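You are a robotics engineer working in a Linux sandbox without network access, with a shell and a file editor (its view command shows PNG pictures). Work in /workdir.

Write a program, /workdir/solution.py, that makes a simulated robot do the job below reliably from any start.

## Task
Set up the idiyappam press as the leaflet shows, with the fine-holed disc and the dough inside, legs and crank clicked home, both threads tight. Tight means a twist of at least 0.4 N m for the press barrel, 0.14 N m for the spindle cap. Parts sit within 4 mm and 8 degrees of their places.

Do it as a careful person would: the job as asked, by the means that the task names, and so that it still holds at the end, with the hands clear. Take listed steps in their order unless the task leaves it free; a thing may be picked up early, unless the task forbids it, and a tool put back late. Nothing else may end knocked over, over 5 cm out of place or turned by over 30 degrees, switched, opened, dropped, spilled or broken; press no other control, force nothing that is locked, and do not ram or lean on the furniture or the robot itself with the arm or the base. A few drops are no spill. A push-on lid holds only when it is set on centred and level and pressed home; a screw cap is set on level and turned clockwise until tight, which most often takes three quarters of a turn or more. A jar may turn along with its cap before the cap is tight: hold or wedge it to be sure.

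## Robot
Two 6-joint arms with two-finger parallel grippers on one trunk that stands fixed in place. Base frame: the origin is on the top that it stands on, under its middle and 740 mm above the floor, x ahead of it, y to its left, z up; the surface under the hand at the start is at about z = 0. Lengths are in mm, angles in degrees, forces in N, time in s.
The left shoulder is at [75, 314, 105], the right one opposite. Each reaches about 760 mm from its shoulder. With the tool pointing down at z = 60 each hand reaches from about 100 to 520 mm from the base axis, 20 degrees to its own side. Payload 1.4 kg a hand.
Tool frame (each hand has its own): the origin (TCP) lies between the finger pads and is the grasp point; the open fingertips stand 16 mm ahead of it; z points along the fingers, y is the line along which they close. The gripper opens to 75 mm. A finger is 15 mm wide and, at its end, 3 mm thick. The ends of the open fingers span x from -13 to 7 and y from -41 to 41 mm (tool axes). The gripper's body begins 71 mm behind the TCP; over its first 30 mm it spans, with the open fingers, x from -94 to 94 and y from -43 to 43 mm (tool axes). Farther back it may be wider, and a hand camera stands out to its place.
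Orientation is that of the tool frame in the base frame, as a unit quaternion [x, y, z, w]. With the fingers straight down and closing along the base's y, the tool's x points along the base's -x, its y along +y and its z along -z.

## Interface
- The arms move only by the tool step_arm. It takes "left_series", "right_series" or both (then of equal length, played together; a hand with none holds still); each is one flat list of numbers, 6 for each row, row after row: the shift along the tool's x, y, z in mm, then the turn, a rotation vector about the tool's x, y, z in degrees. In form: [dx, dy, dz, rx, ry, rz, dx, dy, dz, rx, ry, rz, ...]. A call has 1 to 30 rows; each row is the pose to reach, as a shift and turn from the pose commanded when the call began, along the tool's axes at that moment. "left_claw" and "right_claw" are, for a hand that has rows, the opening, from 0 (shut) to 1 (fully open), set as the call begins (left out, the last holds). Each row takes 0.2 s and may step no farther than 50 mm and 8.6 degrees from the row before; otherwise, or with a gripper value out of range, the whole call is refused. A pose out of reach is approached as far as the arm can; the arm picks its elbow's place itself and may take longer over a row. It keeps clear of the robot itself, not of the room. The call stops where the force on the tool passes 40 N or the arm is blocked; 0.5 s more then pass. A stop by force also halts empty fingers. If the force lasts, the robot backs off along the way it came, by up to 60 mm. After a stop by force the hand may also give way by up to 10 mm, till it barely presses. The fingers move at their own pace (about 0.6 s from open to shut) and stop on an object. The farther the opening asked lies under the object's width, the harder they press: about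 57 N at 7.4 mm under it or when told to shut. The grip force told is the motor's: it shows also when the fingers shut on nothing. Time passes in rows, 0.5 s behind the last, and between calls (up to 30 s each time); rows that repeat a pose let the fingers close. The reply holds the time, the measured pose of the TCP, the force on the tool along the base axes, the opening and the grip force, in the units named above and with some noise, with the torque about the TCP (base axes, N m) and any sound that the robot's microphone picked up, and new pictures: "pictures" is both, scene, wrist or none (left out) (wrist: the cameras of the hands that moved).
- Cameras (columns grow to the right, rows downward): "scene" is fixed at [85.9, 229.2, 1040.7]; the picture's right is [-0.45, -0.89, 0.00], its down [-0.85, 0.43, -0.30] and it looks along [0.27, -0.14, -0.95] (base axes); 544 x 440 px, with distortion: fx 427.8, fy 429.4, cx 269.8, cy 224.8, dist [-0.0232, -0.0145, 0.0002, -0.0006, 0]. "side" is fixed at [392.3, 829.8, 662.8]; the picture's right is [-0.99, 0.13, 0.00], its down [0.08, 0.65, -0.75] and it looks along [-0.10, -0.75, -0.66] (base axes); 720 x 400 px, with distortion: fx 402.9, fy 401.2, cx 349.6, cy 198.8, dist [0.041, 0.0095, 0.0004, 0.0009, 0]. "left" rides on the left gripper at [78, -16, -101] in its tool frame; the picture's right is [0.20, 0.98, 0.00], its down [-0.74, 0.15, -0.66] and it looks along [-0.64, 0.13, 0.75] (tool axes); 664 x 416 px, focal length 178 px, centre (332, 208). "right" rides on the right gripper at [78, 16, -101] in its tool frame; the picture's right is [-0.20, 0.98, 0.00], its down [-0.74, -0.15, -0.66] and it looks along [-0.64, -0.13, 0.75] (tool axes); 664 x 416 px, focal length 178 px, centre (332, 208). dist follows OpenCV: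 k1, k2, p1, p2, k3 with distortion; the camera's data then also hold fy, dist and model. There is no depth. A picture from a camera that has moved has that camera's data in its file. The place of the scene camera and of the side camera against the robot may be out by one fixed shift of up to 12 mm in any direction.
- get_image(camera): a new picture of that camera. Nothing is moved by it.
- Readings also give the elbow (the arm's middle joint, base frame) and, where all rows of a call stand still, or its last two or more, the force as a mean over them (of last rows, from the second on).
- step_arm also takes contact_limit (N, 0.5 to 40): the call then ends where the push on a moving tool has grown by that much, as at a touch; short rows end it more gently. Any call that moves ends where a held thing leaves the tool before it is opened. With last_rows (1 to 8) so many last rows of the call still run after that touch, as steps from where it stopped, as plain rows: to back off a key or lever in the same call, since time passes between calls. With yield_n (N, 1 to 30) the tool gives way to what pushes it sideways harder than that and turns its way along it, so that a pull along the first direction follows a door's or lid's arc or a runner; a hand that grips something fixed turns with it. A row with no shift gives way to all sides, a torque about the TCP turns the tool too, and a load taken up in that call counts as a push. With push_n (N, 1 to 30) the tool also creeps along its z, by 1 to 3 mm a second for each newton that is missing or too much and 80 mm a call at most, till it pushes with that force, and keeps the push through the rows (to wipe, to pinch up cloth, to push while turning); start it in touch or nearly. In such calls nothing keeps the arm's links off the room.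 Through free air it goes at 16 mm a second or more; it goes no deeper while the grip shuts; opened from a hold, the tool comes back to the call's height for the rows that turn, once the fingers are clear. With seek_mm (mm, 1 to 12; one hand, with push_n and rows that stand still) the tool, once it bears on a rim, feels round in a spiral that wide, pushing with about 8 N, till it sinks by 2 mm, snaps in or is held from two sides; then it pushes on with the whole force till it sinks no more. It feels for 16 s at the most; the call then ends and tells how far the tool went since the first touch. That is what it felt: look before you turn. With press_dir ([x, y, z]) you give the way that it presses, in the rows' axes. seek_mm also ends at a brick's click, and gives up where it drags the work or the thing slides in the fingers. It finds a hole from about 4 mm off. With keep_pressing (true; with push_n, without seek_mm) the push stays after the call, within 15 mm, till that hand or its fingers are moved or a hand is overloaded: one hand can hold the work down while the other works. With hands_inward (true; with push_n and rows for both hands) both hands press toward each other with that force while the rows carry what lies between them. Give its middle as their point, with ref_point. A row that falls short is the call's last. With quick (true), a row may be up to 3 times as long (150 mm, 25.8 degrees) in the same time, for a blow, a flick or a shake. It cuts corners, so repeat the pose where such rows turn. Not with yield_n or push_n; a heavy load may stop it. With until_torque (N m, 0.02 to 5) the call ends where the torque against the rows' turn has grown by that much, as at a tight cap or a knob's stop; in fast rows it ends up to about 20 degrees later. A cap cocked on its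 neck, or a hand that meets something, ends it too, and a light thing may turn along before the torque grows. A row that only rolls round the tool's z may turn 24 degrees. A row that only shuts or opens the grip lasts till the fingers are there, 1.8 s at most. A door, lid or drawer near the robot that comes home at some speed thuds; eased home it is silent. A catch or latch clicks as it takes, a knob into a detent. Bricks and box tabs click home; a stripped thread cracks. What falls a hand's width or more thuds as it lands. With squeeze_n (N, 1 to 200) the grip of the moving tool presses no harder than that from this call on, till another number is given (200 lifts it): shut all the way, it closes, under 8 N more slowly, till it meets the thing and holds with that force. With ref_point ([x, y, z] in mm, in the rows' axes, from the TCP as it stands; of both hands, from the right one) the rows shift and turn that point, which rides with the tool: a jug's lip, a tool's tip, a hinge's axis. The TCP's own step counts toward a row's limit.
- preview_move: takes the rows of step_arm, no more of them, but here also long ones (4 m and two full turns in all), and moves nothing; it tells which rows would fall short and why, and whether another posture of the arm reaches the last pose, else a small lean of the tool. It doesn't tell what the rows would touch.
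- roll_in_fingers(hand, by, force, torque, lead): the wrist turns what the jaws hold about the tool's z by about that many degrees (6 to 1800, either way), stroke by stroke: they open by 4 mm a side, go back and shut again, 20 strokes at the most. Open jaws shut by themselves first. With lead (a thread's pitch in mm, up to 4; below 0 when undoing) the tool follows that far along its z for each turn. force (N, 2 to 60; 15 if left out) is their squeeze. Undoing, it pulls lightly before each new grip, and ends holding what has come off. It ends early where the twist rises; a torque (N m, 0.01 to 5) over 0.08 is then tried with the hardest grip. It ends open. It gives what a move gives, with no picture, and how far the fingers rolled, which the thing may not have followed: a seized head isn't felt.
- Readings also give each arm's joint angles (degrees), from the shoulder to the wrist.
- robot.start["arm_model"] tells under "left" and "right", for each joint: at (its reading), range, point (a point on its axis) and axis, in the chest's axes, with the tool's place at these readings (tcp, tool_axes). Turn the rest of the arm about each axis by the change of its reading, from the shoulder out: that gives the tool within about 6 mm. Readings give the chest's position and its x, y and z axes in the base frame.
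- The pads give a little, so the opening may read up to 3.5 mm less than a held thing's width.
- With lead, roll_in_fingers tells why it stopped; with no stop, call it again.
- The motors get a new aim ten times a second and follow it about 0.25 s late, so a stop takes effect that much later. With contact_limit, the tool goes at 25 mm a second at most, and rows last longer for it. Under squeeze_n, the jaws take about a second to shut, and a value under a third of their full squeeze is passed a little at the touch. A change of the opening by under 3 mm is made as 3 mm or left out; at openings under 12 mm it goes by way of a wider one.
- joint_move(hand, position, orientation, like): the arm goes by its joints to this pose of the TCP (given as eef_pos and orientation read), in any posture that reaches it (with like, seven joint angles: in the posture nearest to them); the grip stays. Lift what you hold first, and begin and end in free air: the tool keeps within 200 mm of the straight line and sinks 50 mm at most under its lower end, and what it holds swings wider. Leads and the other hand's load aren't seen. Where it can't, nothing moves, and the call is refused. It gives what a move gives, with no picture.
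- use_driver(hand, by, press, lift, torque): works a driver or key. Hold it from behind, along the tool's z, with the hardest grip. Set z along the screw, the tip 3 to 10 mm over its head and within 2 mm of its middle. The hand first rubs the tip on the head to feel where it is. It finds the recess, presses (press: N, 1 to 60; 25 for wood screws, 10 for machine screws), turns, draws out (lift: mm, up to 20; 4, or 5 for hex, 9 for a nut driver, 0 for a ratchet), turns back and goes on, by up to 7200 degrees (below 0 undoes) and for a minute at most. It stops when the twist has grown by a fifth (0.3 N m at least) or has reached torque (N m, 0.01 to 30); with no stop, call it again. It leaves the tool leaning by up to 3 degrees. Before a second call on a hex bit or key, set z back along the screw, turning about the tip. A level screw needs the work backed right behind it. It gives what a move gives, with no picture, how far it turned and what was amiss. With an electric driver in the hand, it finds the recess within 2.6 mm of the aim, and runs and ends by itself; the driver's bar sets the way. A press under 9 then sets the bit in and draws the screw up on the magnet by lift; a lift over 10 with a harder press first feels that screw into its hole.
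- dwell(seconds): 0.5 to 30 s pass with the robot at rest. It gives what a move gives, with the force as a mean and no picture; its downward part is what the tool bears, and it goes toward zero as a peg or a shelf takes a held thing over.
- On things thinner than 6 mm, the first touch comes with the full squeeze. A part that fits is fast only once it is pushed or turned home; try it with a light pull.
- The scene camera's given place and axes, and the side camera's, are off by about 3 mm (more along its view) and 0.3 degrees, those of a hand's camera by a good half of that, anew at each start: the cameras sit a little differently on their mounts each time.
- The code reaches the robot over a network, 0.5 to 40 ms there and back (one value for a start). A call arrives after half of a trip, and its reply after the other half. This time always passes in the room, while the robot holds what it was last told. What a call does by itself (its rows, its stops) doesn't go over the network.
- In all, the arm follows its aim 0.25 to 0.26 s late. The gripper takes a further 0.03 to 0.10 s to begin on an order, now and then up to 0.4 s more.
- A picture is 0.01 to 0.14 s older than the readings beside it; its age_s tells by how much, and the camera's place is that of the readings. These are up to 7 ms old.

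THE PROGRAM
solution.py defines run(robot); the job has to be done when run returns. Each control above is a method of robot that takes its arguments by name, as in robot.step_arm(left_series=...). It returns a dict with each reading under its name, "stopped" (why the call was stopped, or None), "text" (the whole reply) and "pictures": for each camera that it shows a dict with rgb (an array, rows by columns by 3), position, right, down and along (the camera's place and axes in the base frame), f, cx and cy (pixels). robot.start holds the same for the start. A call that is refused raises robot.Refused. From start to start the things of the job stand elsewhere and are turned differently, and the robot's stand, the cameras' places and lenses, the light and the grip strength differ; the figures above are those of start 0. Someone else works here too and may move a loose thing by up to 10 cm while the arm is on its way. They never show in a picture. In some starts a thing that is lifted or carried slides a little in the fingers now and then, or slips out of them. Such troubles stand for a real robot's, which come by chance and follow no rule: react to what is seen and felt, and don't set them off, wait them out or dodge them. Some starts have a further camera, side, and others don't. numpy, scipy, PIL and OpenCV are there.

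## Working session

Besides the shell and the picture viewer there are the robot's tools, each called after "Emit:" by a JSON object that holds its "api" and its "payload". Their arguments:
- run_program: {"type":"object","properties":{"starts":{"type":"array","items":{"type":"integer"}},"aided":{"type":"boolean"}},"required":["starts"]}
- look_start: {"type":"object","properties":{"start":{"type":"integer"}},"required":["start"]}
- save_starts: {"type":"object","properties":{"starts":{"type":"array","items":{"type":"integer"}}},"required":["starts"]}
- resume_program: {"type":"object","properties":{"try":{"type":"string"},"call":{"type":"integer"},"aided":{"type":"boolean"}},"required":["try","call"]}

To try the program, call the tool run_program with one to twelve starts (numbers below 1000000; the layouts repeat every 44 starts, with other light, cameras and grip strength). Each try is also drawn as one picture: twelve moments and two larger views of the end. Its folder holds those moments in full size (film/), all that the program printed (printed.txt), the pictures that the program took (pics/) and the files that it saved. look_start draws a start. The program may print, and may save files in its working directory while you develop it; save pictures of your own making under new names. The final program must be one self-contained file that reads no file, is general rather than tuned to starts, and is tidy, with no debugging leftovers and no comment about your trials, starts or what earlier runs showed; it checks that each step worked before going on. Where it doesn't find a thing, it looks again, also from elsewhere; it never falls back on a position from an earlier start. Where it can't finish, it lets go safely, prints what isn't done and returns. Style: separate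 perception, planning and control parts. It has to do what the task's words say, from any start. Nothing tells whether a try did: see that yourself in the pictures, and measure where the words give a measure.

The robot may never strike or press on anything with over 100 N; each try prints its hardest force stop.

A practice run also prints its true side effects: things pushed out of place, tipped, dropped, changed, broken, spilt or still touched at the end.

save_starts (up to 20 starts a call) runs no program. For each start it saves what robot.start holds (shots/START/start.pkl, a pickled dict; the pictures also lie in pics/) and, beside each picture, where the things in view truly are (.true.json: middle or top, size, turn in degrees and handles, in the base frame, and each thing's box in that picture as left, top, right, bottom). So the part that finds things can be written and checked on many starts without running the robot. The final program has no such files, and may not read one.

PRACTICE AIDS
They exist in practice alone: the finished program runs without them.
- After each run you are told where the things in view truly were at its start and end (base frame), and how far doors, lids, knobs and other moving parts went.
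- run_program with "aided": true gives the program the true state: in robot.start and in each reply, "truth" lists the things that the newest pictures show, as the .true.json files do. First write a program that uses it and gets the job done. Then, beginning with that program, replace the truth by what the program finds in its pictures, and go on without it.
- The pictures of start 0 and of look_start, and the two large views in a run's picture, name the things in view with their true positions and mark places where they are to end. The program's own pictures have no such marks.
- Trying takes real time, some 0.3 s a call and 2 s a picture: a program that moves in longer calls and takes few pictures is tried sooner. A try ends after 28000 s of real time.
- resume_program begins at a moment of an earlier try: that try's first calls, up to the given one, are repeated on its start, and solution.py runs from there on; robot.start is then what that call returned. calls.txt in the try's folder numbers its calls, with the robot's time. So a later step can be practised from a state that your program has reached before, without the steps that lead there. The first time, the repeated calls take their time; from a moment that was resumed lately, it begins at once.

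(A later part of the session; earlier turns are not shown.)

```bash
cd /workdir; sed -n '120,400p' runs/053_start770/out.txt | cut -c1-200 | grep -v "approach z" | head -120; cat runs/053_start770/printed.txt | tail -20 | cut -c1-200
```

```text
 118  press 17 hd -44.45 lag 0.02 miss [-0.   0.3 -1.9] z 5.09 F [ 0.   0.5 14. ] M 0.01 gap 13.1
 119  > ['heard: snap']
 119  press 20 hd -44.45 lag 0.08 miss [-0.4  0.  -3.2] z 3.76 F [-0.7  0.3 17.9] M 0.02 gap 13.1
 120  press 0.0 hd -44.37 lag -0.13 miss [0.2 0.1 2.8] z 6.61 F [-0.6  0.3 -0.8] M -0.02 gap 13.1
 121  fingers 36 -> 36.1
 123  sight_press 0.65 board@[360.5  84.4  -0. ] err[-4.5  9.4 -0. ] yaw0.4 tilt 0.0/0 | leg@[421.7  94.6   7. ] err[-4.3  9.6 -0. ] yaw-0.0 tilt 0.0/0 trim [-3.  -0.2 -0.3 -0.6 -1.1 -1.3]
 123  sight_fitted 0.31 leg@[339.1  26.1   6.2] err[-3.9  9.1 -0.8] yaw-0.0 tilt 0.2/0 off [ 0.4 -0.3 -0.8]
 123  === STEP 2 leg clock 226.6 cpu 62.1
 124  travel left [418.5 455.9 120. ] 24 4 gap 40.1
 125  sight_part 0.54 leg@[417.8 455.8   6.9] err[-4.2 10.8 -0.1] yaw-0.0 tilt 0.0/0 trim [ 1.1  1.1  0.3 -2.2 -0.2  0.1]
 129  sight_part 0.52 leg@[417.9 455.8   6.8] err[-4.1 10.8 -0.2] yaw-0.0 tilt 0.0/0 trim [ 0.   1.   0.1 -2.6 -0.6 -0.3]
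 132  fingers 0 -> 13.0
 133  !!! SETBACK the fingers do not hold the leg
 134  PUT DOWN [417.9 455.8   6.8] 0.0
 135  travel left [418.9 456.3 121. ] 23 4 gap 7.1
 136  sight_held 0.38 [-9.6 -5.3 -6.5] [-4.3  8.3  2.8]
 136  sight_part 0.72 tray@[ 343.1 -187.7    0. ] err[  35.1 -545.7    0. ] yaw3.9 tilt 0.0/0 | tray@[304.4 368.4   0. ] err[-3.6 10.4  0. ] yaw-0.4 tilt 0.0/0 trim [ 1.3  0.6  0.6 -1.8 -0.4 -0.6]
 142  press 0.0 hd 20.28 lag -0.03 miss [-0.3  0.5  0.8] z 34.75 F [-0.9 -0.1 -0.3] M 0.0 gap 7.1
 143  fingers 36 -> 36.1
 145  travel left [116.1 549.5 225.9] 79 19 gap 36.1
 145  LOOK AGAIN 12
 146  travel left [249.3 478.2 165. ] -29 28 gap 75.0
 148  travel left [394.4 345.4 165. ] 67 10 gap 75.0
 150  travel left [293.9 338.1 165. ] 9 28 gap 75.0
 152  travel left [408.8 157.3 165. ] -81 14 gap 75.0
 154  travel left [303.8  82.  165. ] 26 28 gap 75.0
 156  travel left [236.3 -21.  165. ] -61 28 gap 75.0
 158  travel left [116.1 549.5 225.9] 79 19 gap 75.0
 159  travel right [ 350.3 -357.1  165. ] 59 28 gap 75.0
 161  travel right [ 289.4 -265.4  165. ] 9 28 gap 75.0
 163  travel right [ 344.8 -257.   165. ] 9 4 gap 75.0
 165  travel right [ 257.9 -162.4  165. ] -40 28 gap 75.0
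 167  travel right [293.5  83.2 165. ] 59 28 gap 75.0
 169  travel right [228.1 125.3 165. ] 11 28 gap 75.0
 172  travel right [ 112.8 -533.1  229.2] -78 21 gap 75.0
 173  stock cpu 95.18 missing {}
 173  NEW board@[360.8  84.4  -0. ] err[-4.2  9.4 -0. ] yaw0.4 tilt 0.0/0
 173  NEW leg@[382.6 494.6  13.9] err[27.6 47.6 15.9] yaw0.0 tilt 92.0/92
 173  TIPPED press leg [355.0, 447.0, 12.0] 92 [-2.0, 27.0]
 173  === STEP 2 leg clock 314.8 cpu 95.18
 173  !!! SETBACK no arm can stand the leg up
 173  LOOK AGAIN 14
 174  travel left [249.5 478.2 165. ] -29 28 gap 75.0
 176  travel left [394.6 345.4 165. ] 67 10 gap 75.0
 178  travel left [294.1 338.1 165. ] 9 28 gap 75.0
 180  travel left [409.  157.3 165. ] -81 14 gap 75.0
 182  travel left [223.6 153.8 230. ] -42 20 gap 75.0
 184  travel left [304.  82. 165.] 26 28 gap 75.0
 186  travel left [236.5 -21.  165. ] -61 28 gap 75.0
 188  travel left [116.1 549.5 225.9] 79 19 gap 75.0
 189  travel right [ 350.5 -357.1  165. ] 59 28 gap 75.0
 191  travel right [ 289.6 -265.4  165. ] 9 28 gap 75.0
 193  travel right [ 345.  -257.1  165. ] 9 4 gap 75.0
 195  travel right [ 258.2 -162.4  165. ] -40 28 gap 75.0
 197  travel right [319.2  78.2 165. ] 56 18 gap 75.0
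 200  travel right [293.7  83.2 165. ] 59 28 gap 75.0
 202  travel right [228.3 125.3 165. ] 11 28 gap 75.0
 205  travel right [ 112.8 -533.1  229.2] -78 21 gap 75.0
 206  stock cpu 106.14 missing {}
 206  NEW board@[360.9  84.2  -0. ] err[-4.1  9.2 -0. ] yaw0.3 tilt 0.0/0
 206  TIPPED press leg [355.0, 447.0, 12.0] 92 [-2.0, 27.0]
 206  === STEP 2 leg clock 406.3 cpu 106.14
 206  !!! SETBACK no arm can stand the leg up
 206  LOOK AGAIN 16
 207  travel left [249.7 478.1 165. ] -29 28 gap 75.0
 209  travel left [394.7 345.2 165. ] 67 10 gap 75.0
 211  travel left [294.2 337.9 165. ] 9 28 gap 75.0
 213  travel left [409.2 157.1 165. ] -81 14 gap 75.0
 215  travel left [223.7 153.6 230. ] -42 20 gap 75.0
 217  travel left [304.2  81.8 165. ] 26 28 gap 75.0
 219  travel left [ 296.1 -131.5  165. ] -61 28 gap 75.0
 222  travel left [236.6 -21.2 165. ] -61 28 gap 75.0
 224  travel left [116.1 549.5 225.9] 79 19 gap 75.0
 225  travel right [ 350.6 -357.3  165. ] 59 28 gap 75.0
 227  travel right [ 289.8 -265.5  165. ] 9 28 gap 75.0
 229  travel right [ 345.2 -257.2  165. ] 9 4 gap 75.0
 231  travel right [ 258.4 -162.6  165. ] -40 28 gap 75.0
 233  travel right [223.7 -75.6 165. ] 54 28 gap 75.0
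 235  travel right [319.3  78.  165. ] 56 18 gap 75.0
 238  travel right [293.8  83.  165. ] 59 28 gap 75.0
 240  travel right [228.5 125.2 165. ] 11 28 gap 75.0
 243  travel right [ 112.8 -533.1  229.2] -78 21 gap 75.0
 244  stock cpu 117.58 missing {}
 244  NEW board@[361.   84.2  -0. ] err[-4.   9.2 -0. ] yaw0.3 tilt 0.0/0
 244  TIPPED press leg [355.0, 447.0, 12.0] 92 [-2.0, 27.0]
 244  === STEP 2 leg clock 485.2 cpu 117.58
 244  !!! SETBACK no arm can stand the leg up
 244  LOOK AGAIN 10
 245  travel left [249.8 478.  165. ] -29 28 gap 75.0
 247  travel left [292.3 302.4 165. ] 1 28 gap 75.0
 249  travel left [409.3 157.1 165. ] -81 16 gap 75.0
 251  travel left [304.2  81.7 165. ] 26 28 gap 75.0
 253  travel left [242.  -73.3 165. ] -64 28 gap 75.0
 255  travel left [116.1 549.5 225.9] 79 19 gap 75.0
 256  travel right [ 350.7 -357.3  165. ] 59 28 gap 75.0
 258  travel right [ 289.9 -265.5  165. ] 9 28 gap 75.0
 260  travel right [ 258.5 -162.6  165. ] -40 28 gap 75.0
 262  travel right [293.9  83.  165. ] 59 28 gap 75.0
 264  travel right [228.5 125.1 165. ] 11 28 gap 75.0
 267  travel right [ 112.8 -533.1  229.2] -78 21 gap 75.0
 268  stock cpu 126.28 missing {}
 268  NEW board@[360.9  84.2  -0. ] err[-4.1  9.2 -0. ] yaw0.3 tilt 0.0/0
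 268  TIPPED press leg [355.0, 447.0, 12.0] 92 [-2.0, 27.0]
 268  === STEP 2 leg clock 543.2 cpu 126.28
 268  !!! SETBACK no arm can stand the leg up
 268  LOOK AGAIN 12
 269  travel left [249.7 478.1 165. ] -29 28 gap 75.0
 271  travel left [394.7 345.2 165. ] 67 10 gap 75.0
 273  travel left [294.2 337.9 165. ] 9 28 gap 75.0
 275  travel left [409.2 157.1 165. ] -81 14 gap 75.0
 277  travel left [304.2  81.8 165. ] 26 28 gap 75.0
 279  travel left [236.6 -21.2 165. ] -61 28 gap 75.0
 281  travel left [116.1 549.5 225.9] 79 19 gap 75.0
 282  travel right [ 350.6 -357.3  165. ] 59 28 gap 75.0
 284  travel right [ 289.8 -265.5  165. ] 9 28 gap 75.0
 286  travel right [ 345.2 -257.2  165. ] 9 4 gap 75.0
 288  travel right [ 258.4 -162.6  165. ] -40 28 gap 75.0
 290  travel right [293.8  83.  165. ] 59 28 gap 75.0
 292  travel right [228.5 125.1 165. ] 11 28 gap 75.0
 295  travel right [ 112.8 -533.1  229.2] -78 21 gap 75.0
Setback (set in leg 3): the fingers do not hold the leg
TIPPED 173 press leg [355.0, 447.0, 12.0] 92
Setback (set in leg 3): no arm can stand the leg up
TIPPED 206 press leg [355.0, 447.0, 12.0] 92
Setback (set in leg 3): no arm can stand the leg up
TIPPED 244 press leg [355.0, 447.0, 12.0] 92
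Setback (set in leg 3): no arm can stand the leg up
TIPPED 268 press leg [355.0, 447.0, 12.0] 92
Setback (set in leg 3): no arm can stand the leg up
TIPPED 296 press leg [355.0, 447.0, 12.0] 92
Setback (set in leg 3): no arm can stand the leg up
TIPPED 329 press leg [355.0, 447.0, 12.0] 92
Setback (set in leg 3): no arm can stand the leg up
TIPPED 367 press leg [355.0, 447.0, 12.0] 92
Setback (set in leg 3): no arm can stand the leg up
Not done: set in leg 3, set in the dish, set in the bracket, set in the disc, set in the barrel, screw the barrel tight, set in the dough, set in the piston, set in the cap, screw the cap tight, set i
```

View /workdir/runs/053_start770/film.png

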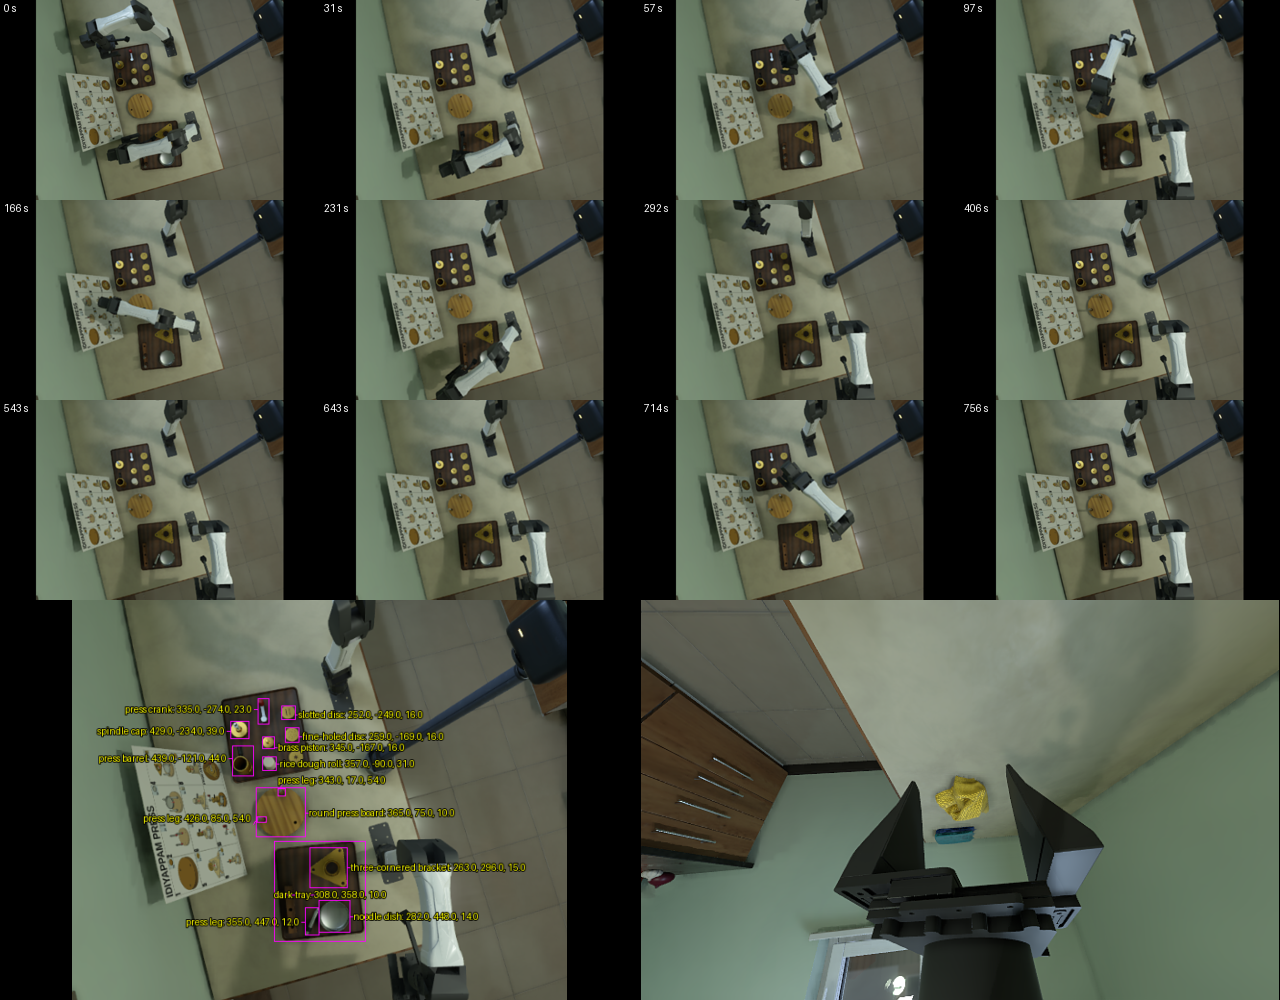

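```bash
cd /workdir; cat src/s80_job.py
```

```text
# ======================================================================================
# The job
# ======================================================================================

ATTEMPTS = 8               # at one step
MOST_TURN = 1700.0         # of a thread before it counts as not taking
HOPS = [np.zeros(3)] * 2 + [polar(1.5, angle) for angle in (0, 180, 90, 270)]    # aims round a goal


class Job:
    """Builds the press step by step, and checks each step."""

    def __init__(self, robot):
        self.body = Body(robot)
        self.arms = []                     # those that have room to work
        self.leaflet, self.bench = None, None
        self.out = None                    # the arm that is away from its rest
        self.tight = set()                 # the kinds of parts that have been screwed tight
        self.setbacks = collections.Counter()

    # ---- getting about ----

    def space(self, arm):
        return Space.around(self.bench, arm.held) if self.bench else Space.before(self.leaflet)

    def travel(self, arm, tool, gap=None):
        """Takes a hand through free air to a pose; the other one makes way first."""
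        if self.out not in (None, arm):
            self.park()
        self.out = arm
        if arm.adrift:
            arm.anchor()
        arm.trim = np.zeros(6)
        hulls = hand_hulls(arm, max(arm.gap, gap or 0))
        if arm.held:
            hulls += Thing(arm.held.kind, arm.grip).hulls()
        corners = route(arm, self.space(arm), hulls, arm.aim, arm.aim_for(tool))
        arm.follow(corners, 28 if arm.held else 45, rest=2, gap=gap)

    def park(self):
        if self.out:
            self.travel(self.out, rest_pose(self.out))
            self.out = None

    # ---- looking over the table ----

    def look_round(self, arm, bench, count):
        views = []
        for tool in survey_poses(arm, self.space(arm), bench.frame, count):
            self.travel(arm, tool, Arm.OPENING)
            views.append(arm.view())
        self.park()
        return views

    def clear_the_view(self):
        """Learns from the leaflet where the wall is, and takes the arms that have room to their rest."""
        scene = self.body.scene()
        scene.rig.learn_table([scene], grid(((100, -400), (400, 400)), 20.0))
        places = grid(((250, -450), (700, 450)), 8.0)
        self.leaflet = find_leaflet([scene], places, range(-60, 61, 3))[1]
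        self.arms = [arm for arm in self.body.arms if has_room(arm, self.leaflet)]
        for arm in self.arms:
            if arm.adrift:
                arm.aim = arm.motors(shifted(arm.tool, 15 * UP))
            self.travel(arm, rest_pose(arm))
            self.out = None

    def survey(self):
        """Finds the things, and by them the errors of the cameras and the arms."""
        self.clear_the_view()
        scene = self.body.scene()
        bench, views = Bench(scene, self.leaflet), []
        for arm in self.arms:
            taken = self.look_round(arm, bench, 20 // len(self.arms) + self.setbacks.total())
            bench.calibrate(arm.rig, taken, scene)
            views += taken
        rigs = [scene.rig] + [arm.rig for arm in self.arms]
        bench.find_trays_again([scene, *views])
        bench.adjust([scene, *views], (4, 3, 2), rigs)
        bench.find_kit(views)
        bench.adjust([scene, *views], (3, 2, 1.5), rigs)
        bench.choose_disc(views)
        bench.note_stands()
        bench.find_leaflet_again([scene, *views])
        self.bench = bench

    def look_again(self, count):
        views = [view for arm in self.arms
                 for view in self.look_round(arm, self.bench, count // len(self.arms))]
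        self.bench.take_stock(views, self.body.scene())

    # ---- taking a part ----

    def take(self, grasp, part):
        """Comes down on a part, looking twice on the way, grips it and lifts it free."""
        arm, how = grasp.arm, grasp.how
        lift = lift_of(self.bench, part)
        self.travel(arm, grasp.on(part, lift), how.opening)
        view = arm.view()
        self.bench.sight_part(view, part)
        self.bench.sight_neighbours(view, part)
        for height in np.linspace(lift, 10, 1 + round((lift - 10) / 12))[1:]:
            arm.approach(grasp.on(part, height))
        self.bench.sight_part(arm.view(), part)
        arm.approach(grasp.on(part, 5))
        miss = arm.settle(grasp.on(part))
        if settled := norm(miss[:2]) < 5 and miss[2] < 3.5:
            arm.set_fingers(0, how.squeeze)
        if not (settled and arm.grips(how.width)):
            self.bench.misses.append(grasp.on(part))
            raise Setback(f"the fingers miss the {part.kind}")
        arm.hold(part, how)
        arm.rise(lift)
        arm.check_grip(part.kind, how.width)

    @staticmethod
    def sight_grip(arm, view, doubt=False):
        """Refits the part in the fingers; tells whether it shows there."""
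        masks, view.own_hulls = view.own_hulls, gripper_hulls(arm.gap + 2)
        quality, grip = sight_held(view, arm.held.kind, arm.taken, doubt)
        view.own_hulls = masks
        if shows := quality > GLIMPSED + 0.03:
            arm.grip = grip
        arm.held.pose = view.tool @ arm.grip
        return shows

    def put_down(self, arm, end):
        """Brings the held part over a pose, lowers it till it touches, and lets go."""
        def tool(height):
            return shifted(end, height * UP) @ inverse(arm.grip)

        part, lift = arm.held, lift_of(self.bench, Thing(arm.held.kind, end))
        self.travel(arm, tool(lift))
        view = arm.view()
        self.sight_grip(arm, view)
        self.bench.sight(view, self.bench.trays, np.zeros(6), [part])
        for height in (*np.arange(lift - 5, 6, -5), 3, 0, -2):
            arm.approach(tool(height), arm.grip[:3, 3])
            if arm.foot_height() > end[2, 3] + height + 3.5:
                break
        part.pose = end
        arm.let_go(arm.how.parting)
        arm.rise(lift)

    # ---- setting it in ----

    def aim_in(self, arm, yaw, height):
        """The tool's pose that has the held part upright over its goal, its foot at a height."""
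        goal = self.bench.goal(arm.held.kind)
        if arm.held.kind == "bracket":
            yaw += wrap(yaw_of(goal) - yaw, 120)
        return upright((*goal[:2, 3], height), yaw) @ inverse(arm.grip)

    def sight_both(self, arm, doubt):
        """Refits the held part and the press in one picture."""
        arm.check_grip(arm.held.kind, arm.how.width)
        view = arm.view()
        if not self.sight_grip(arm, view, doubt):
            raise Setback(f"the {arm.held.kind} does not show in the fingers")
        self.bench.sight_press(view, [arm.held])

    def set_in(self, arm, yaw):
        """Brings the held part into its place, lets go, and checks that it is there."""
        part, how = arm.held, HANDLING[arm.held.kind]
        top, tool = how.entry + ABOVE_ENTRY, functools.partial(self.aim_in, arm, yaw)
        for attempt, hop in enumerate(HOPS):
            self.travel(arm, tool(top))
            self.body.heard = ""
            self.sight_both(arm, attempt % 2)
            for height in (10, 5):
                arm.approach(shifted(tool(how.entry + height), hop), arm.grip[:3, 3])
            self.sight_both(arm, attempt % 2)
            if self.lower(arm, lambda height: shifted(tool(height), hop)):
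                if part.kind not in CLICKING or self.click(arm, tool(how.home), how.push):
                    break
            arm.rise(top - arm.foot_height())
        else:
            raise Setback(f"the {part.kind} does not go in")
        part.pose = arm.tool @ arm.grip
        self.bench.seat(part)
        arm.let_go(how.parting, ease_off=part.kind not in UNGUIDED)
        arm.rise(max(top - how.let_go, 25))
        self.bench.confirm(arm.view(), part)

    @staticmethod
    def lower(arm, tool):
        """Lowers the held part into the press, pushing where it catches; tells whether it went in."""
        kind, how = arm.held.kind, HANDLING[arm.held.kind]
        start = how.entry + 5
        for height in np.linspace(start, how.let_go, 1 + int(np.ceil((start - how.let_go) / 6)))[1:]:
            if arm.foot_height() > height + 1.5 or height == how.let_go:
                arm.approach(tool(height), arm.grip[:3, 3])
            level = arm.foot_height()
            for force in range(3, min(how.push, 12) + 1, 3):
                if arm.foot_height() > max(height + 3, level - 2.5):
                    arm.press([tool(level - 2)], force, rest=2)
            if arm.foot_height() > max(height + 5.5, level - 2.5):
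                return level < how.inside
        if kind in UNGUIDED:
            miss = arm.settle(tool(how.let_go), arm.grip[:3, 3], 0.8)
            return norm(miss[:2]) < UNGUIDED[kind] and arm.foot_height() < how.inside
        if how.let_go == how.home or kind in THREADS:
            arm.press([tool(how.let_go)], min(how.push, 6), rest=2)
        return arm.foot_height() < how.inside

    def click(self, arm, tool, usual):
        """Pushes harder and harder; tells whether the held part was heard to snap home."""
        with contextlib.suppress(Stopped):
            for force in (10, *np.arange(usual - 6, usual + 7, 3)):
                if "snap" not in self.body.heard and arm.force[2] < 33:
                    arm.press([tool], force, rest=2)
        return "snap" in self.body.heard

    def look_inside(self, kind):
        """Looks whether a part that is nowhere else has fallen into its place in the press."""
        how, part = HANDLING[kind], Thing(kind, self.bench.goal(kind))
        above = Thing(kind, shifted(part.pose, (how.entry + ABOVE_ENTRY - how.home) * UP))
        grasp = plan_regrip(self.arms, self.bench, above, 0.0)
        self.travel(grasp.arm, grasp.tool(above.place), Arm.OPENING)
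        view = grasp.arm.view()
        self.bench.sight_press(view)
        return self.bench.find_inside(view, kind)

    def fit_part(self, kind):
        """Fetches the next part of a kind from wherever it is, and sets it in."""
        parts = [thing for thing in self.bench.loose if thing.kind == kind]
        if self.bench.missing(kind) and (kind == "leg" or not parts) and self.look_inside(kind):
            return
        if not parts:
            raise Setback(f"the {kind} is not to be found")
        part = min(parts, key=lambda thing: (not self.bench.on_board(thing), thing.place[0]))
        if part.fallen:
            self.relay(part, *plan_righting(self.arms, self.bench, part))
        elif plan := plan_transfer(self.arms, self.bench, part, self.bench.goal(kind)):
            grasp, turn = plan
            self.take(grasp, part)
            self.set_in(grasp.arm, yaw_of(part.pose) + turn)
        else:
            self.relay(part, *plan_relay(self.arms, self.bench, part))

    def relay(self, part, grasp, end):
        """Takes up an awkward part; unless it can go straight in, it is put down to be taken anew."""
        self.take(grasp, part)
        if self.bench.on_board(end):
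            self.set_in(grasp.arm, yaw_of(end.pose))
        else:
            self.put_down(grasp.arm, end.pose)
            raise Setback(f"the {part.kind} had to be put down and must be taken anew")

    # ---- screwing ----

    def screw(self, kind):
        """Turns a part clockwise, stroke by stroke, till the twist tells that it is tight."""
        part, how, thread = self.bench.fitted(kind)[0], HANDLING[kind], THREADS[kind]
        grasp = plan_regrip(self.arms, self.bench, part, thread.push, STROKE)
        arm, gauge, turned = grasp.arm, TwistGauge(thread.twist), 0.0
        self.travel(arm, grasp.tool(part.place + 25 * UP), how.opening)
        self.bench.sight_press(arm.view())
        arm.approach(grasp.tool(part.place + 12 * UP))
        while turned < MOST_TURN:
            for height in (4, 1, 0):
                arm.approach(grasp.tool(part.place + height * UP))
            arm.set_fingers(0)
            arm.check_grip(kind, how.width)
            start = heading_of(arm.tool)
            angle = self.stroke(grasp, part, gauge, turned)
            centre = apply(arm.tool, TIP)
            arm.let_go(how.opening)
            made = wrap(start - heading_of(arm.tool))
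            turned += made
            height = max(how.let_go - PITCH * turned / 360, how.home)
            part.pose = upright((*part.place[:2], height), yaw_of(part.pose) - made)
            if gauge.tight:
                break
            arm.go([grasp.tool(part.place + 6 * UP, -back) for back in np.linspace(angle, 0, 7)])
        else:
            raise Setback(f"the {kind} does not get tight")
        self.tight.add(kind)
        arm.rise(25)
        self.bench.sight_screwed(arm.view(), part, centre)

    @staticmethod
    def stroke(grasp, part, gauge, turned):
        """Turns the gripped part by one stroke, more slowly toward the thread's end; gives the angle."""
        arm, angle = grasp.arm, 0.0
        while angle < STROKE + 10 * gauge.binding and not gauge.tight:
            step = 2.0 if gauge.binding else 8.0 if turned + angle > 850 else 24.0
            push = THREADS[part.kind].push if gauge.binding else 4.5
            foot = np.r_[part.place[:2], apply(arm.tool, TIP)[2] - grasp.how.height]
            tools = [grasp.tool(foot, -ahead) for ahead in np.arange(angle + step, angle, -8)[::-1]]
            arm.press(tools, push, 24.0, rest=2)
            gauge.read(arm.torque[2])
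            angle += step
        return angle

    # ---- the order of things ----

    def remaining(self):
        """The steps that are still to do, each as its name and its action."""
        if self.bench is None:
            yield "look over the table", self.survey
        for kind in HOSTS:
            names = ["leg 1", "leg 2", "leg 3"] if kind == "leg" else [f"the {kind}"]
            for name in names[len(self.bench.fitted(kind)) if self.bench else 0:]:
                yield f"set in {name}", functools.partial(self.fit_part, kind)
            if kind in THREADS and kind not in self.tight:
                yield f"screw the {kind} tight", functools.partial(self.screw, kind)

    def withdraw(self):
        """Puts back what the working hand still holds, and takes the hand out of the way."""
        arm = self.out
        if arm and arm.held and arm.held in self.bench.loose and arm.gap > 0.4:
            arm.held.pose = arm.tool @ arm.grip
            arm.rise(lift_of(self.bench, arm.held))
            self.put_down(arm, arm.source)
        elif arm:
            arm.held = None
            if arm.shut:
                arm.let_go(arm.gap + 15)
            arm.rise(HOVER)
        self.park()

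    def work(self):
        """Goes through the steps; after a setback it takes stock of the table before it goes on."""
        upset = False
        while step := next(self.remaining(), None):
            name, action = step
            try:
                if upset:
                    self.withdraw()
                    if self.bench:
                        self.look_again(10 + 2 * (self.setbacks[name] % 4))
                else:
                    action()
                upset = False
            except (Setback, np.linalg.LinAlgError) as setback:
                print(f"Setback ({name}): {setback}")
                upset = True
                self.setbacks[name] += 1
                if self.setbacks[name] == ATTEMPTS:
                    return
        self.park()


def run(robot):
    job = Job(robot)
    try:
        job.work()
    except Exception as error:
        print(f"Broken off: {error!r}")
    for _ in range(3):
        with contextlib.suppress(Setback):
            job.withdraw()
    undone = [name for name, _ in job.remaining()]
    print("Not done: " + ", ".join(undone) if undone else "The press is set up.")
```

```bash
cd /workdir; sed -n '120,400p' runs/053_start770/out.txt | cut -c1-200 | awk '$1>=129 && $1<=145'; grep -n "" runs/053_start770/calls.txt | sed -n 130,146p | cut -c1-200; ls runs/053_start770/views | sort -n | tr '\n' ' '; cat tmp/jb.py; grep -n -B12 -A14 "do not hold" runs/053_start731/out.txt | cut -c1-200
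```

```text
 129  sight_part 0.52 leg@[417.9 455.8   6.8] err[-4.1 10.8 -0.2] yaw-0.0 tilt 0.0/0 trim [ 0.   1.   0.1 -2.6 -0.6 -0.3]
 130  approach z 79.76 miss [-1.3  3.9 -1.3] [-0.  -0.1  0.3] F [5.5 1.4 1.5] gap 40.1
 131  approach z 74.76 miss [0.9 0.8 1.2] [ 0.2 -0.2 -0.3] F [ 0.1  0.3 -0.3] gap 40.1
 132  fingers 0 -> 13.0
 133  !!! SETBACK the fingers do not hold the leg
 134  PUT DOWN [417.9 455.8   6.8] 0.0
 135  travel left [418.9 456.3 121. ] 23 4 gap 7.1
 136  sight_held 0.38 [-9.6 -5.3 -6.5] [-4.3  8.3  2.8]
 136  sight_part 0.72 tray@[ 343.1 -187.7    0. ] err[  35.1 -545.7    0. ] yaw3.9 tilt 0.0/0 | tray@[304.4 368.4   0. ] err[-3.6 10.4  0. ] yaw-0.4 tilt 0.0/0 trim [ 1.3  0.6  0.6 -1.8 -0.4 -0.6]
 137  approach z 46.76 miss [ 0.5 -1.5 -0.5] [ 0.1 -0.2  0.2] F [4.7 2.6 1.4] gap 7.1
 138  approach z 41.76 miss [-0.1 -0.  -1.1] [ 0.1  0.1 -0.1] F [ 0.4 -1.1  0.2] gap 7.1
 139  approach z 36.76 miss [-1.6  0.1 -1.3] [-0.   0.3 -0. ] F [5.  1.8 0.1] gap 7.1
 140  approach z 31.76 miss [-1.5 -0.4  3.1] [ 0.3 -0.3 -0.1] F [1.8 0.3 0.9] gap 7.1
 141  approach z 26.76 miss [-0.8 -0.2  7.1] [ 0.5 -0.3 -0.2] F [0.4 1.6 8.1] gap 7.1
 142  press 0.0 hd 20.28 lag -0.03 miss [-0.3  0.5  0.8] z 34.75 F [-0.9 -0.1 -0.3] M 0.0 gap 7.1
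 143  fingers 36 -> 36.1
 145  travel left [116.1 549.5 225.9] 79 19 gap 36.1
 145  LOOK AGAIN 12
130:130 235.6 s step_arm
131:131 236.6 s step_arm
132:132 238.5 s step_arm
133:133 240.1 s step_arm
134:134 241.6 s step_arm
135:135 243.3 s step_arm
136:136 243.3 s get_image
137:137 245.6 s step_arm
138:138 246.8 s step_arm
139:139 247.7 s step_arm
140:140 248.7 s step_arm
141:141 249.8 s step_arm
142:142 251.0 s step_arm
143:143 252.8 s step_arm
144:144 254.3 s step_arm
145:145 257.3 s step_arm
146:146 262.3 s step_arm
8.pkl 10.pkl 12.pkl 14.pkl 16.pkl 18.pkl 20.pkl 22.pkl 25.pkl 28.pkl 31.pkl 33.pkl 35.pkl 37.pkl 39.pkl 41.pkl 43.pkl 46.pkl 48.pkl 50.pkl 53.pkl 57.pkl 64.pkl 67.pkl 79.pkl 81.pkl 85.pkl 91.pkl 94.pkl 108.pkl 111.pkl 123.pkl 125.pkl 129.pkl 136.pkl 147.pkl 149.pkl 151.pkl 153.pkl 155.pkl 157.pkl 160.pkl 162.pkl 164.pkl 166.pkl 168.pkl 171.pkl 175.pkl 177.pkl 179.pkl 181.pkl 183.pkl 185.pkl 187.pkl 190.pkl 192.pkl 194.pkl 196.pkl 199.pkl 201.pkl 204.pkl 208.pkl 210.pkl 212.pkl 214.pkl 216.pkl 218.pkl 221.pkl 223.pkl 226.pkl 228.pkl 230.pkl 232.pkl 234.pkl 237.pkl 239.pkl 242.pkl 246.pkl 248.pkl 250.pkl 252.pkl 254.pkl 257.pkl 259.pkl 261.pkl 263.pkl 266.pkl 270.pkl 272.pkl 274.pkl 276.pkl 278.pkl 280.pkl 283.pkl 285.pkl 287.pkl 289.pkl 291.pkl 294.pkl 298.pkl 300.pkl 302.pkl 304.pkl 306.pkl 308.pkl 310.pkl 313.pkl 315.pkl 317.pkl 319.pkl 322.pkl 324.pkl 327.pkl 331.pkl 333.pkl 335.pkl 337.pkl 339.pkl 341.pkl 344.pkl 346.pkl 349.pkl 351.pkl 353.pkl 355.pkl 357.pkl 360.pkl 362.pkl 365.pkl import sys;sys.path.insert(0,'/workdir/tools')
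from dv import *
import core
class U(pickle.Unpickler):
    def find_class(s,mod,name):
        return getattr(core,name) if hasattr(core,name) and not mod.startswith(('numpy','collections','builtins')) else super().find_class(mod,name)
def load(f): return U(open(f,'rb')).load()
def calls(d):
    f=open(f'/workdir/runs/{d}/rec.pkl','rb');R={}
    while True:
        try: n,name,kw,r=pickle.load(f)
        except EOFError: return R
        R[n]=(name,kw,r)
def can(r,h):
    sg=1 if h=='right' else -1
    return (np.array(r[h+'_joint angles'])[[0,1,3,4,5,6]]-(0,0,90,0,90,0))*(sg,1,1,1,sg,sg)
def true_bench(s,P,arms=('left','right')):
    """a job with the true things of a saved start"""
    T={}
    for f in glob.glob(f'/workdir/shots/{s}/pics/*.true.json'):
        L=json.load(open(f));L=L if isinstance(L,list) else next(v for v in L.values() if isinstance(v,list))
        for t in L: T[t['name'],tuple(t['centre'])]=t
    S=pickle.load(open(f'/workdir/shots/{s}/start.pkl','rb'))
    class R: start=S
    j=Job(R);p=S['pictures']['scene'];v=View(p,Rig(camera_pose(p)));b=Bench(v,Thing('leaflet',P));th=from_truth(T.values())
    off=[t for t in th if t.kind=='board'][0].place-b.board.place
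    for t in b.things: t.pose=shifted(t.pose,off)
    b.loose=[t for t in th if t.kind in KIT and (t.kind!='disc' or 'fine' in t.name)];b.spares=[t for t in th if t.kind=='disc' and 'fine' not in t.name]
    b.note_stands();j.bench=b;j.arms=[a for a in j.body.arms if has_room(a,b.leaflet)];j.leaflet=b.leaflet
    return j
102- 105  sight_press 0.62 board@[432.8 299.1  -0. ] err[-4.2  9.1 -0. ] yaw0.2 tilt 0.0/0 | leg@[472.9 251.8   7. ] err[-4.1  9.8  0. ] yaw0.0 tilt 0.0/0 trim [ 0.3  1.3 -0.4 -0.5  1.4  1.8]
103- 105  sight_fitted 0.66 leg@[454.4 357.5   6.8] err[-4.6  9.5 -0.2] yaw0.0 tilt 0.2/0 off [ 0.6  0.1 -0.2]
104- 105  === STEP 2 leg clock 200.2 cpu 60.4
105- 106  travel left [753.7 504.8 120. ] 16 67 gap 40.0
106- 108  sight_part 0.66 leg@[752.5 504.    7.1] err[-4.5  9.   0.1] yaw-0.0 tilt 0.0/0 trim [-0.3  0.   0.2  1.3  0.7 -0.8]
107- 109  approach z 108.41 miss [-0.6 -1.1 -4.6] [-0.4  0.5  0.2] F [11.6  3.1  1.1] gap 40.0
108- 110  approach z 96.74 miss [-0.4 -0.6  0.3] [-0.2  0.2  0.2] F [10.9  3.   1. ] gap 40.0
109- 111  approach z 85.08 miss [ 0.6  0.6 -0.5] [-0.1 -0.1  0.3] F [1.3 0.1 2.3] gap 40.0
110- 113  sight_part 0.76 leg@[751.9 503.5   6.7] err[-5.1  8.5 -0.3] yaw-0.0 tilt 0.0/0 trim [-0.5 -0.6  0.1  1.9  3.2  1.7]
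111- 114  approach z 79.66 miss [ 0.6  0.3 -0.7] [-0.  -0.1 -0.1] F [ 9.7  1.3 -0.6] gap 40.0
112- 115  approach z 74.66 miss [-0.7 -0.1 -1.4] [-0.1  0.3 -0.1] F [ 1.7 -0.1 -0.6] gap 40.0
113- 116  fingers 0 -> 13.2
114: 117  !!! SETBACK the fingers do not hold the leg
115- 118  PUT DOWN [751.9 503.5   6.7] 0.0
116- 119  travel left [751.5 503.4 119.1] 16 67 gap 7.0
117- 121  sight_held 0.78 [ -1.5  -1.  -29.9] [-0.4  0.9  0.1]
118- 121  sight_part 0.56 tray@[236.7 111.9   0. ] err[-4.3  9.9  0. ] yaw-0.3 tilt 0.0/0 | tray@[615.7 542.8   0. ] err[-3.3 10.8  0. ] yaw-0.3 tilt 0.0/0 trim [-0.2 -1.1 -0.3  2.4  0.3 -0.3]
119- 122  approach z 46.66 miss [-2.   0.1 -6.6] [-0.1 -0.2  0.2] F [ 4.5  0.7 -2.4] gap 7.0
120- 123  approach z 41.66 miss [1.4 0.1 4.6] [-0.2 -0.6  0.2] F [-9.6 -2.5 -2.9] gap 7.0
121- 124  press 0.0 hd 16.47 lag 0.01 miss [ 1.   0.5 -0.7] z 45.59 F [11.2  3.5  1.1] M 0.0 gap 7.0
122- 125  fingers 36 -> 36.1
123- 127  travel left [110.3 552.9 224.1] 78 20 gap 36.1
124- 127  LOOK AGAIN 12
125- 128  travel left [294.5 429.7 165. ] -43 28 gap 75.0
126- 130  travel left [503.8 519.3 165. ] 26 28 gap 75.0
127- 133  travel left [488.5 461.3 165. ] -37 28 gap 75.0
128- 136  travel left [367.5 390.5 230. ] 16 20 gap 75.0
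```

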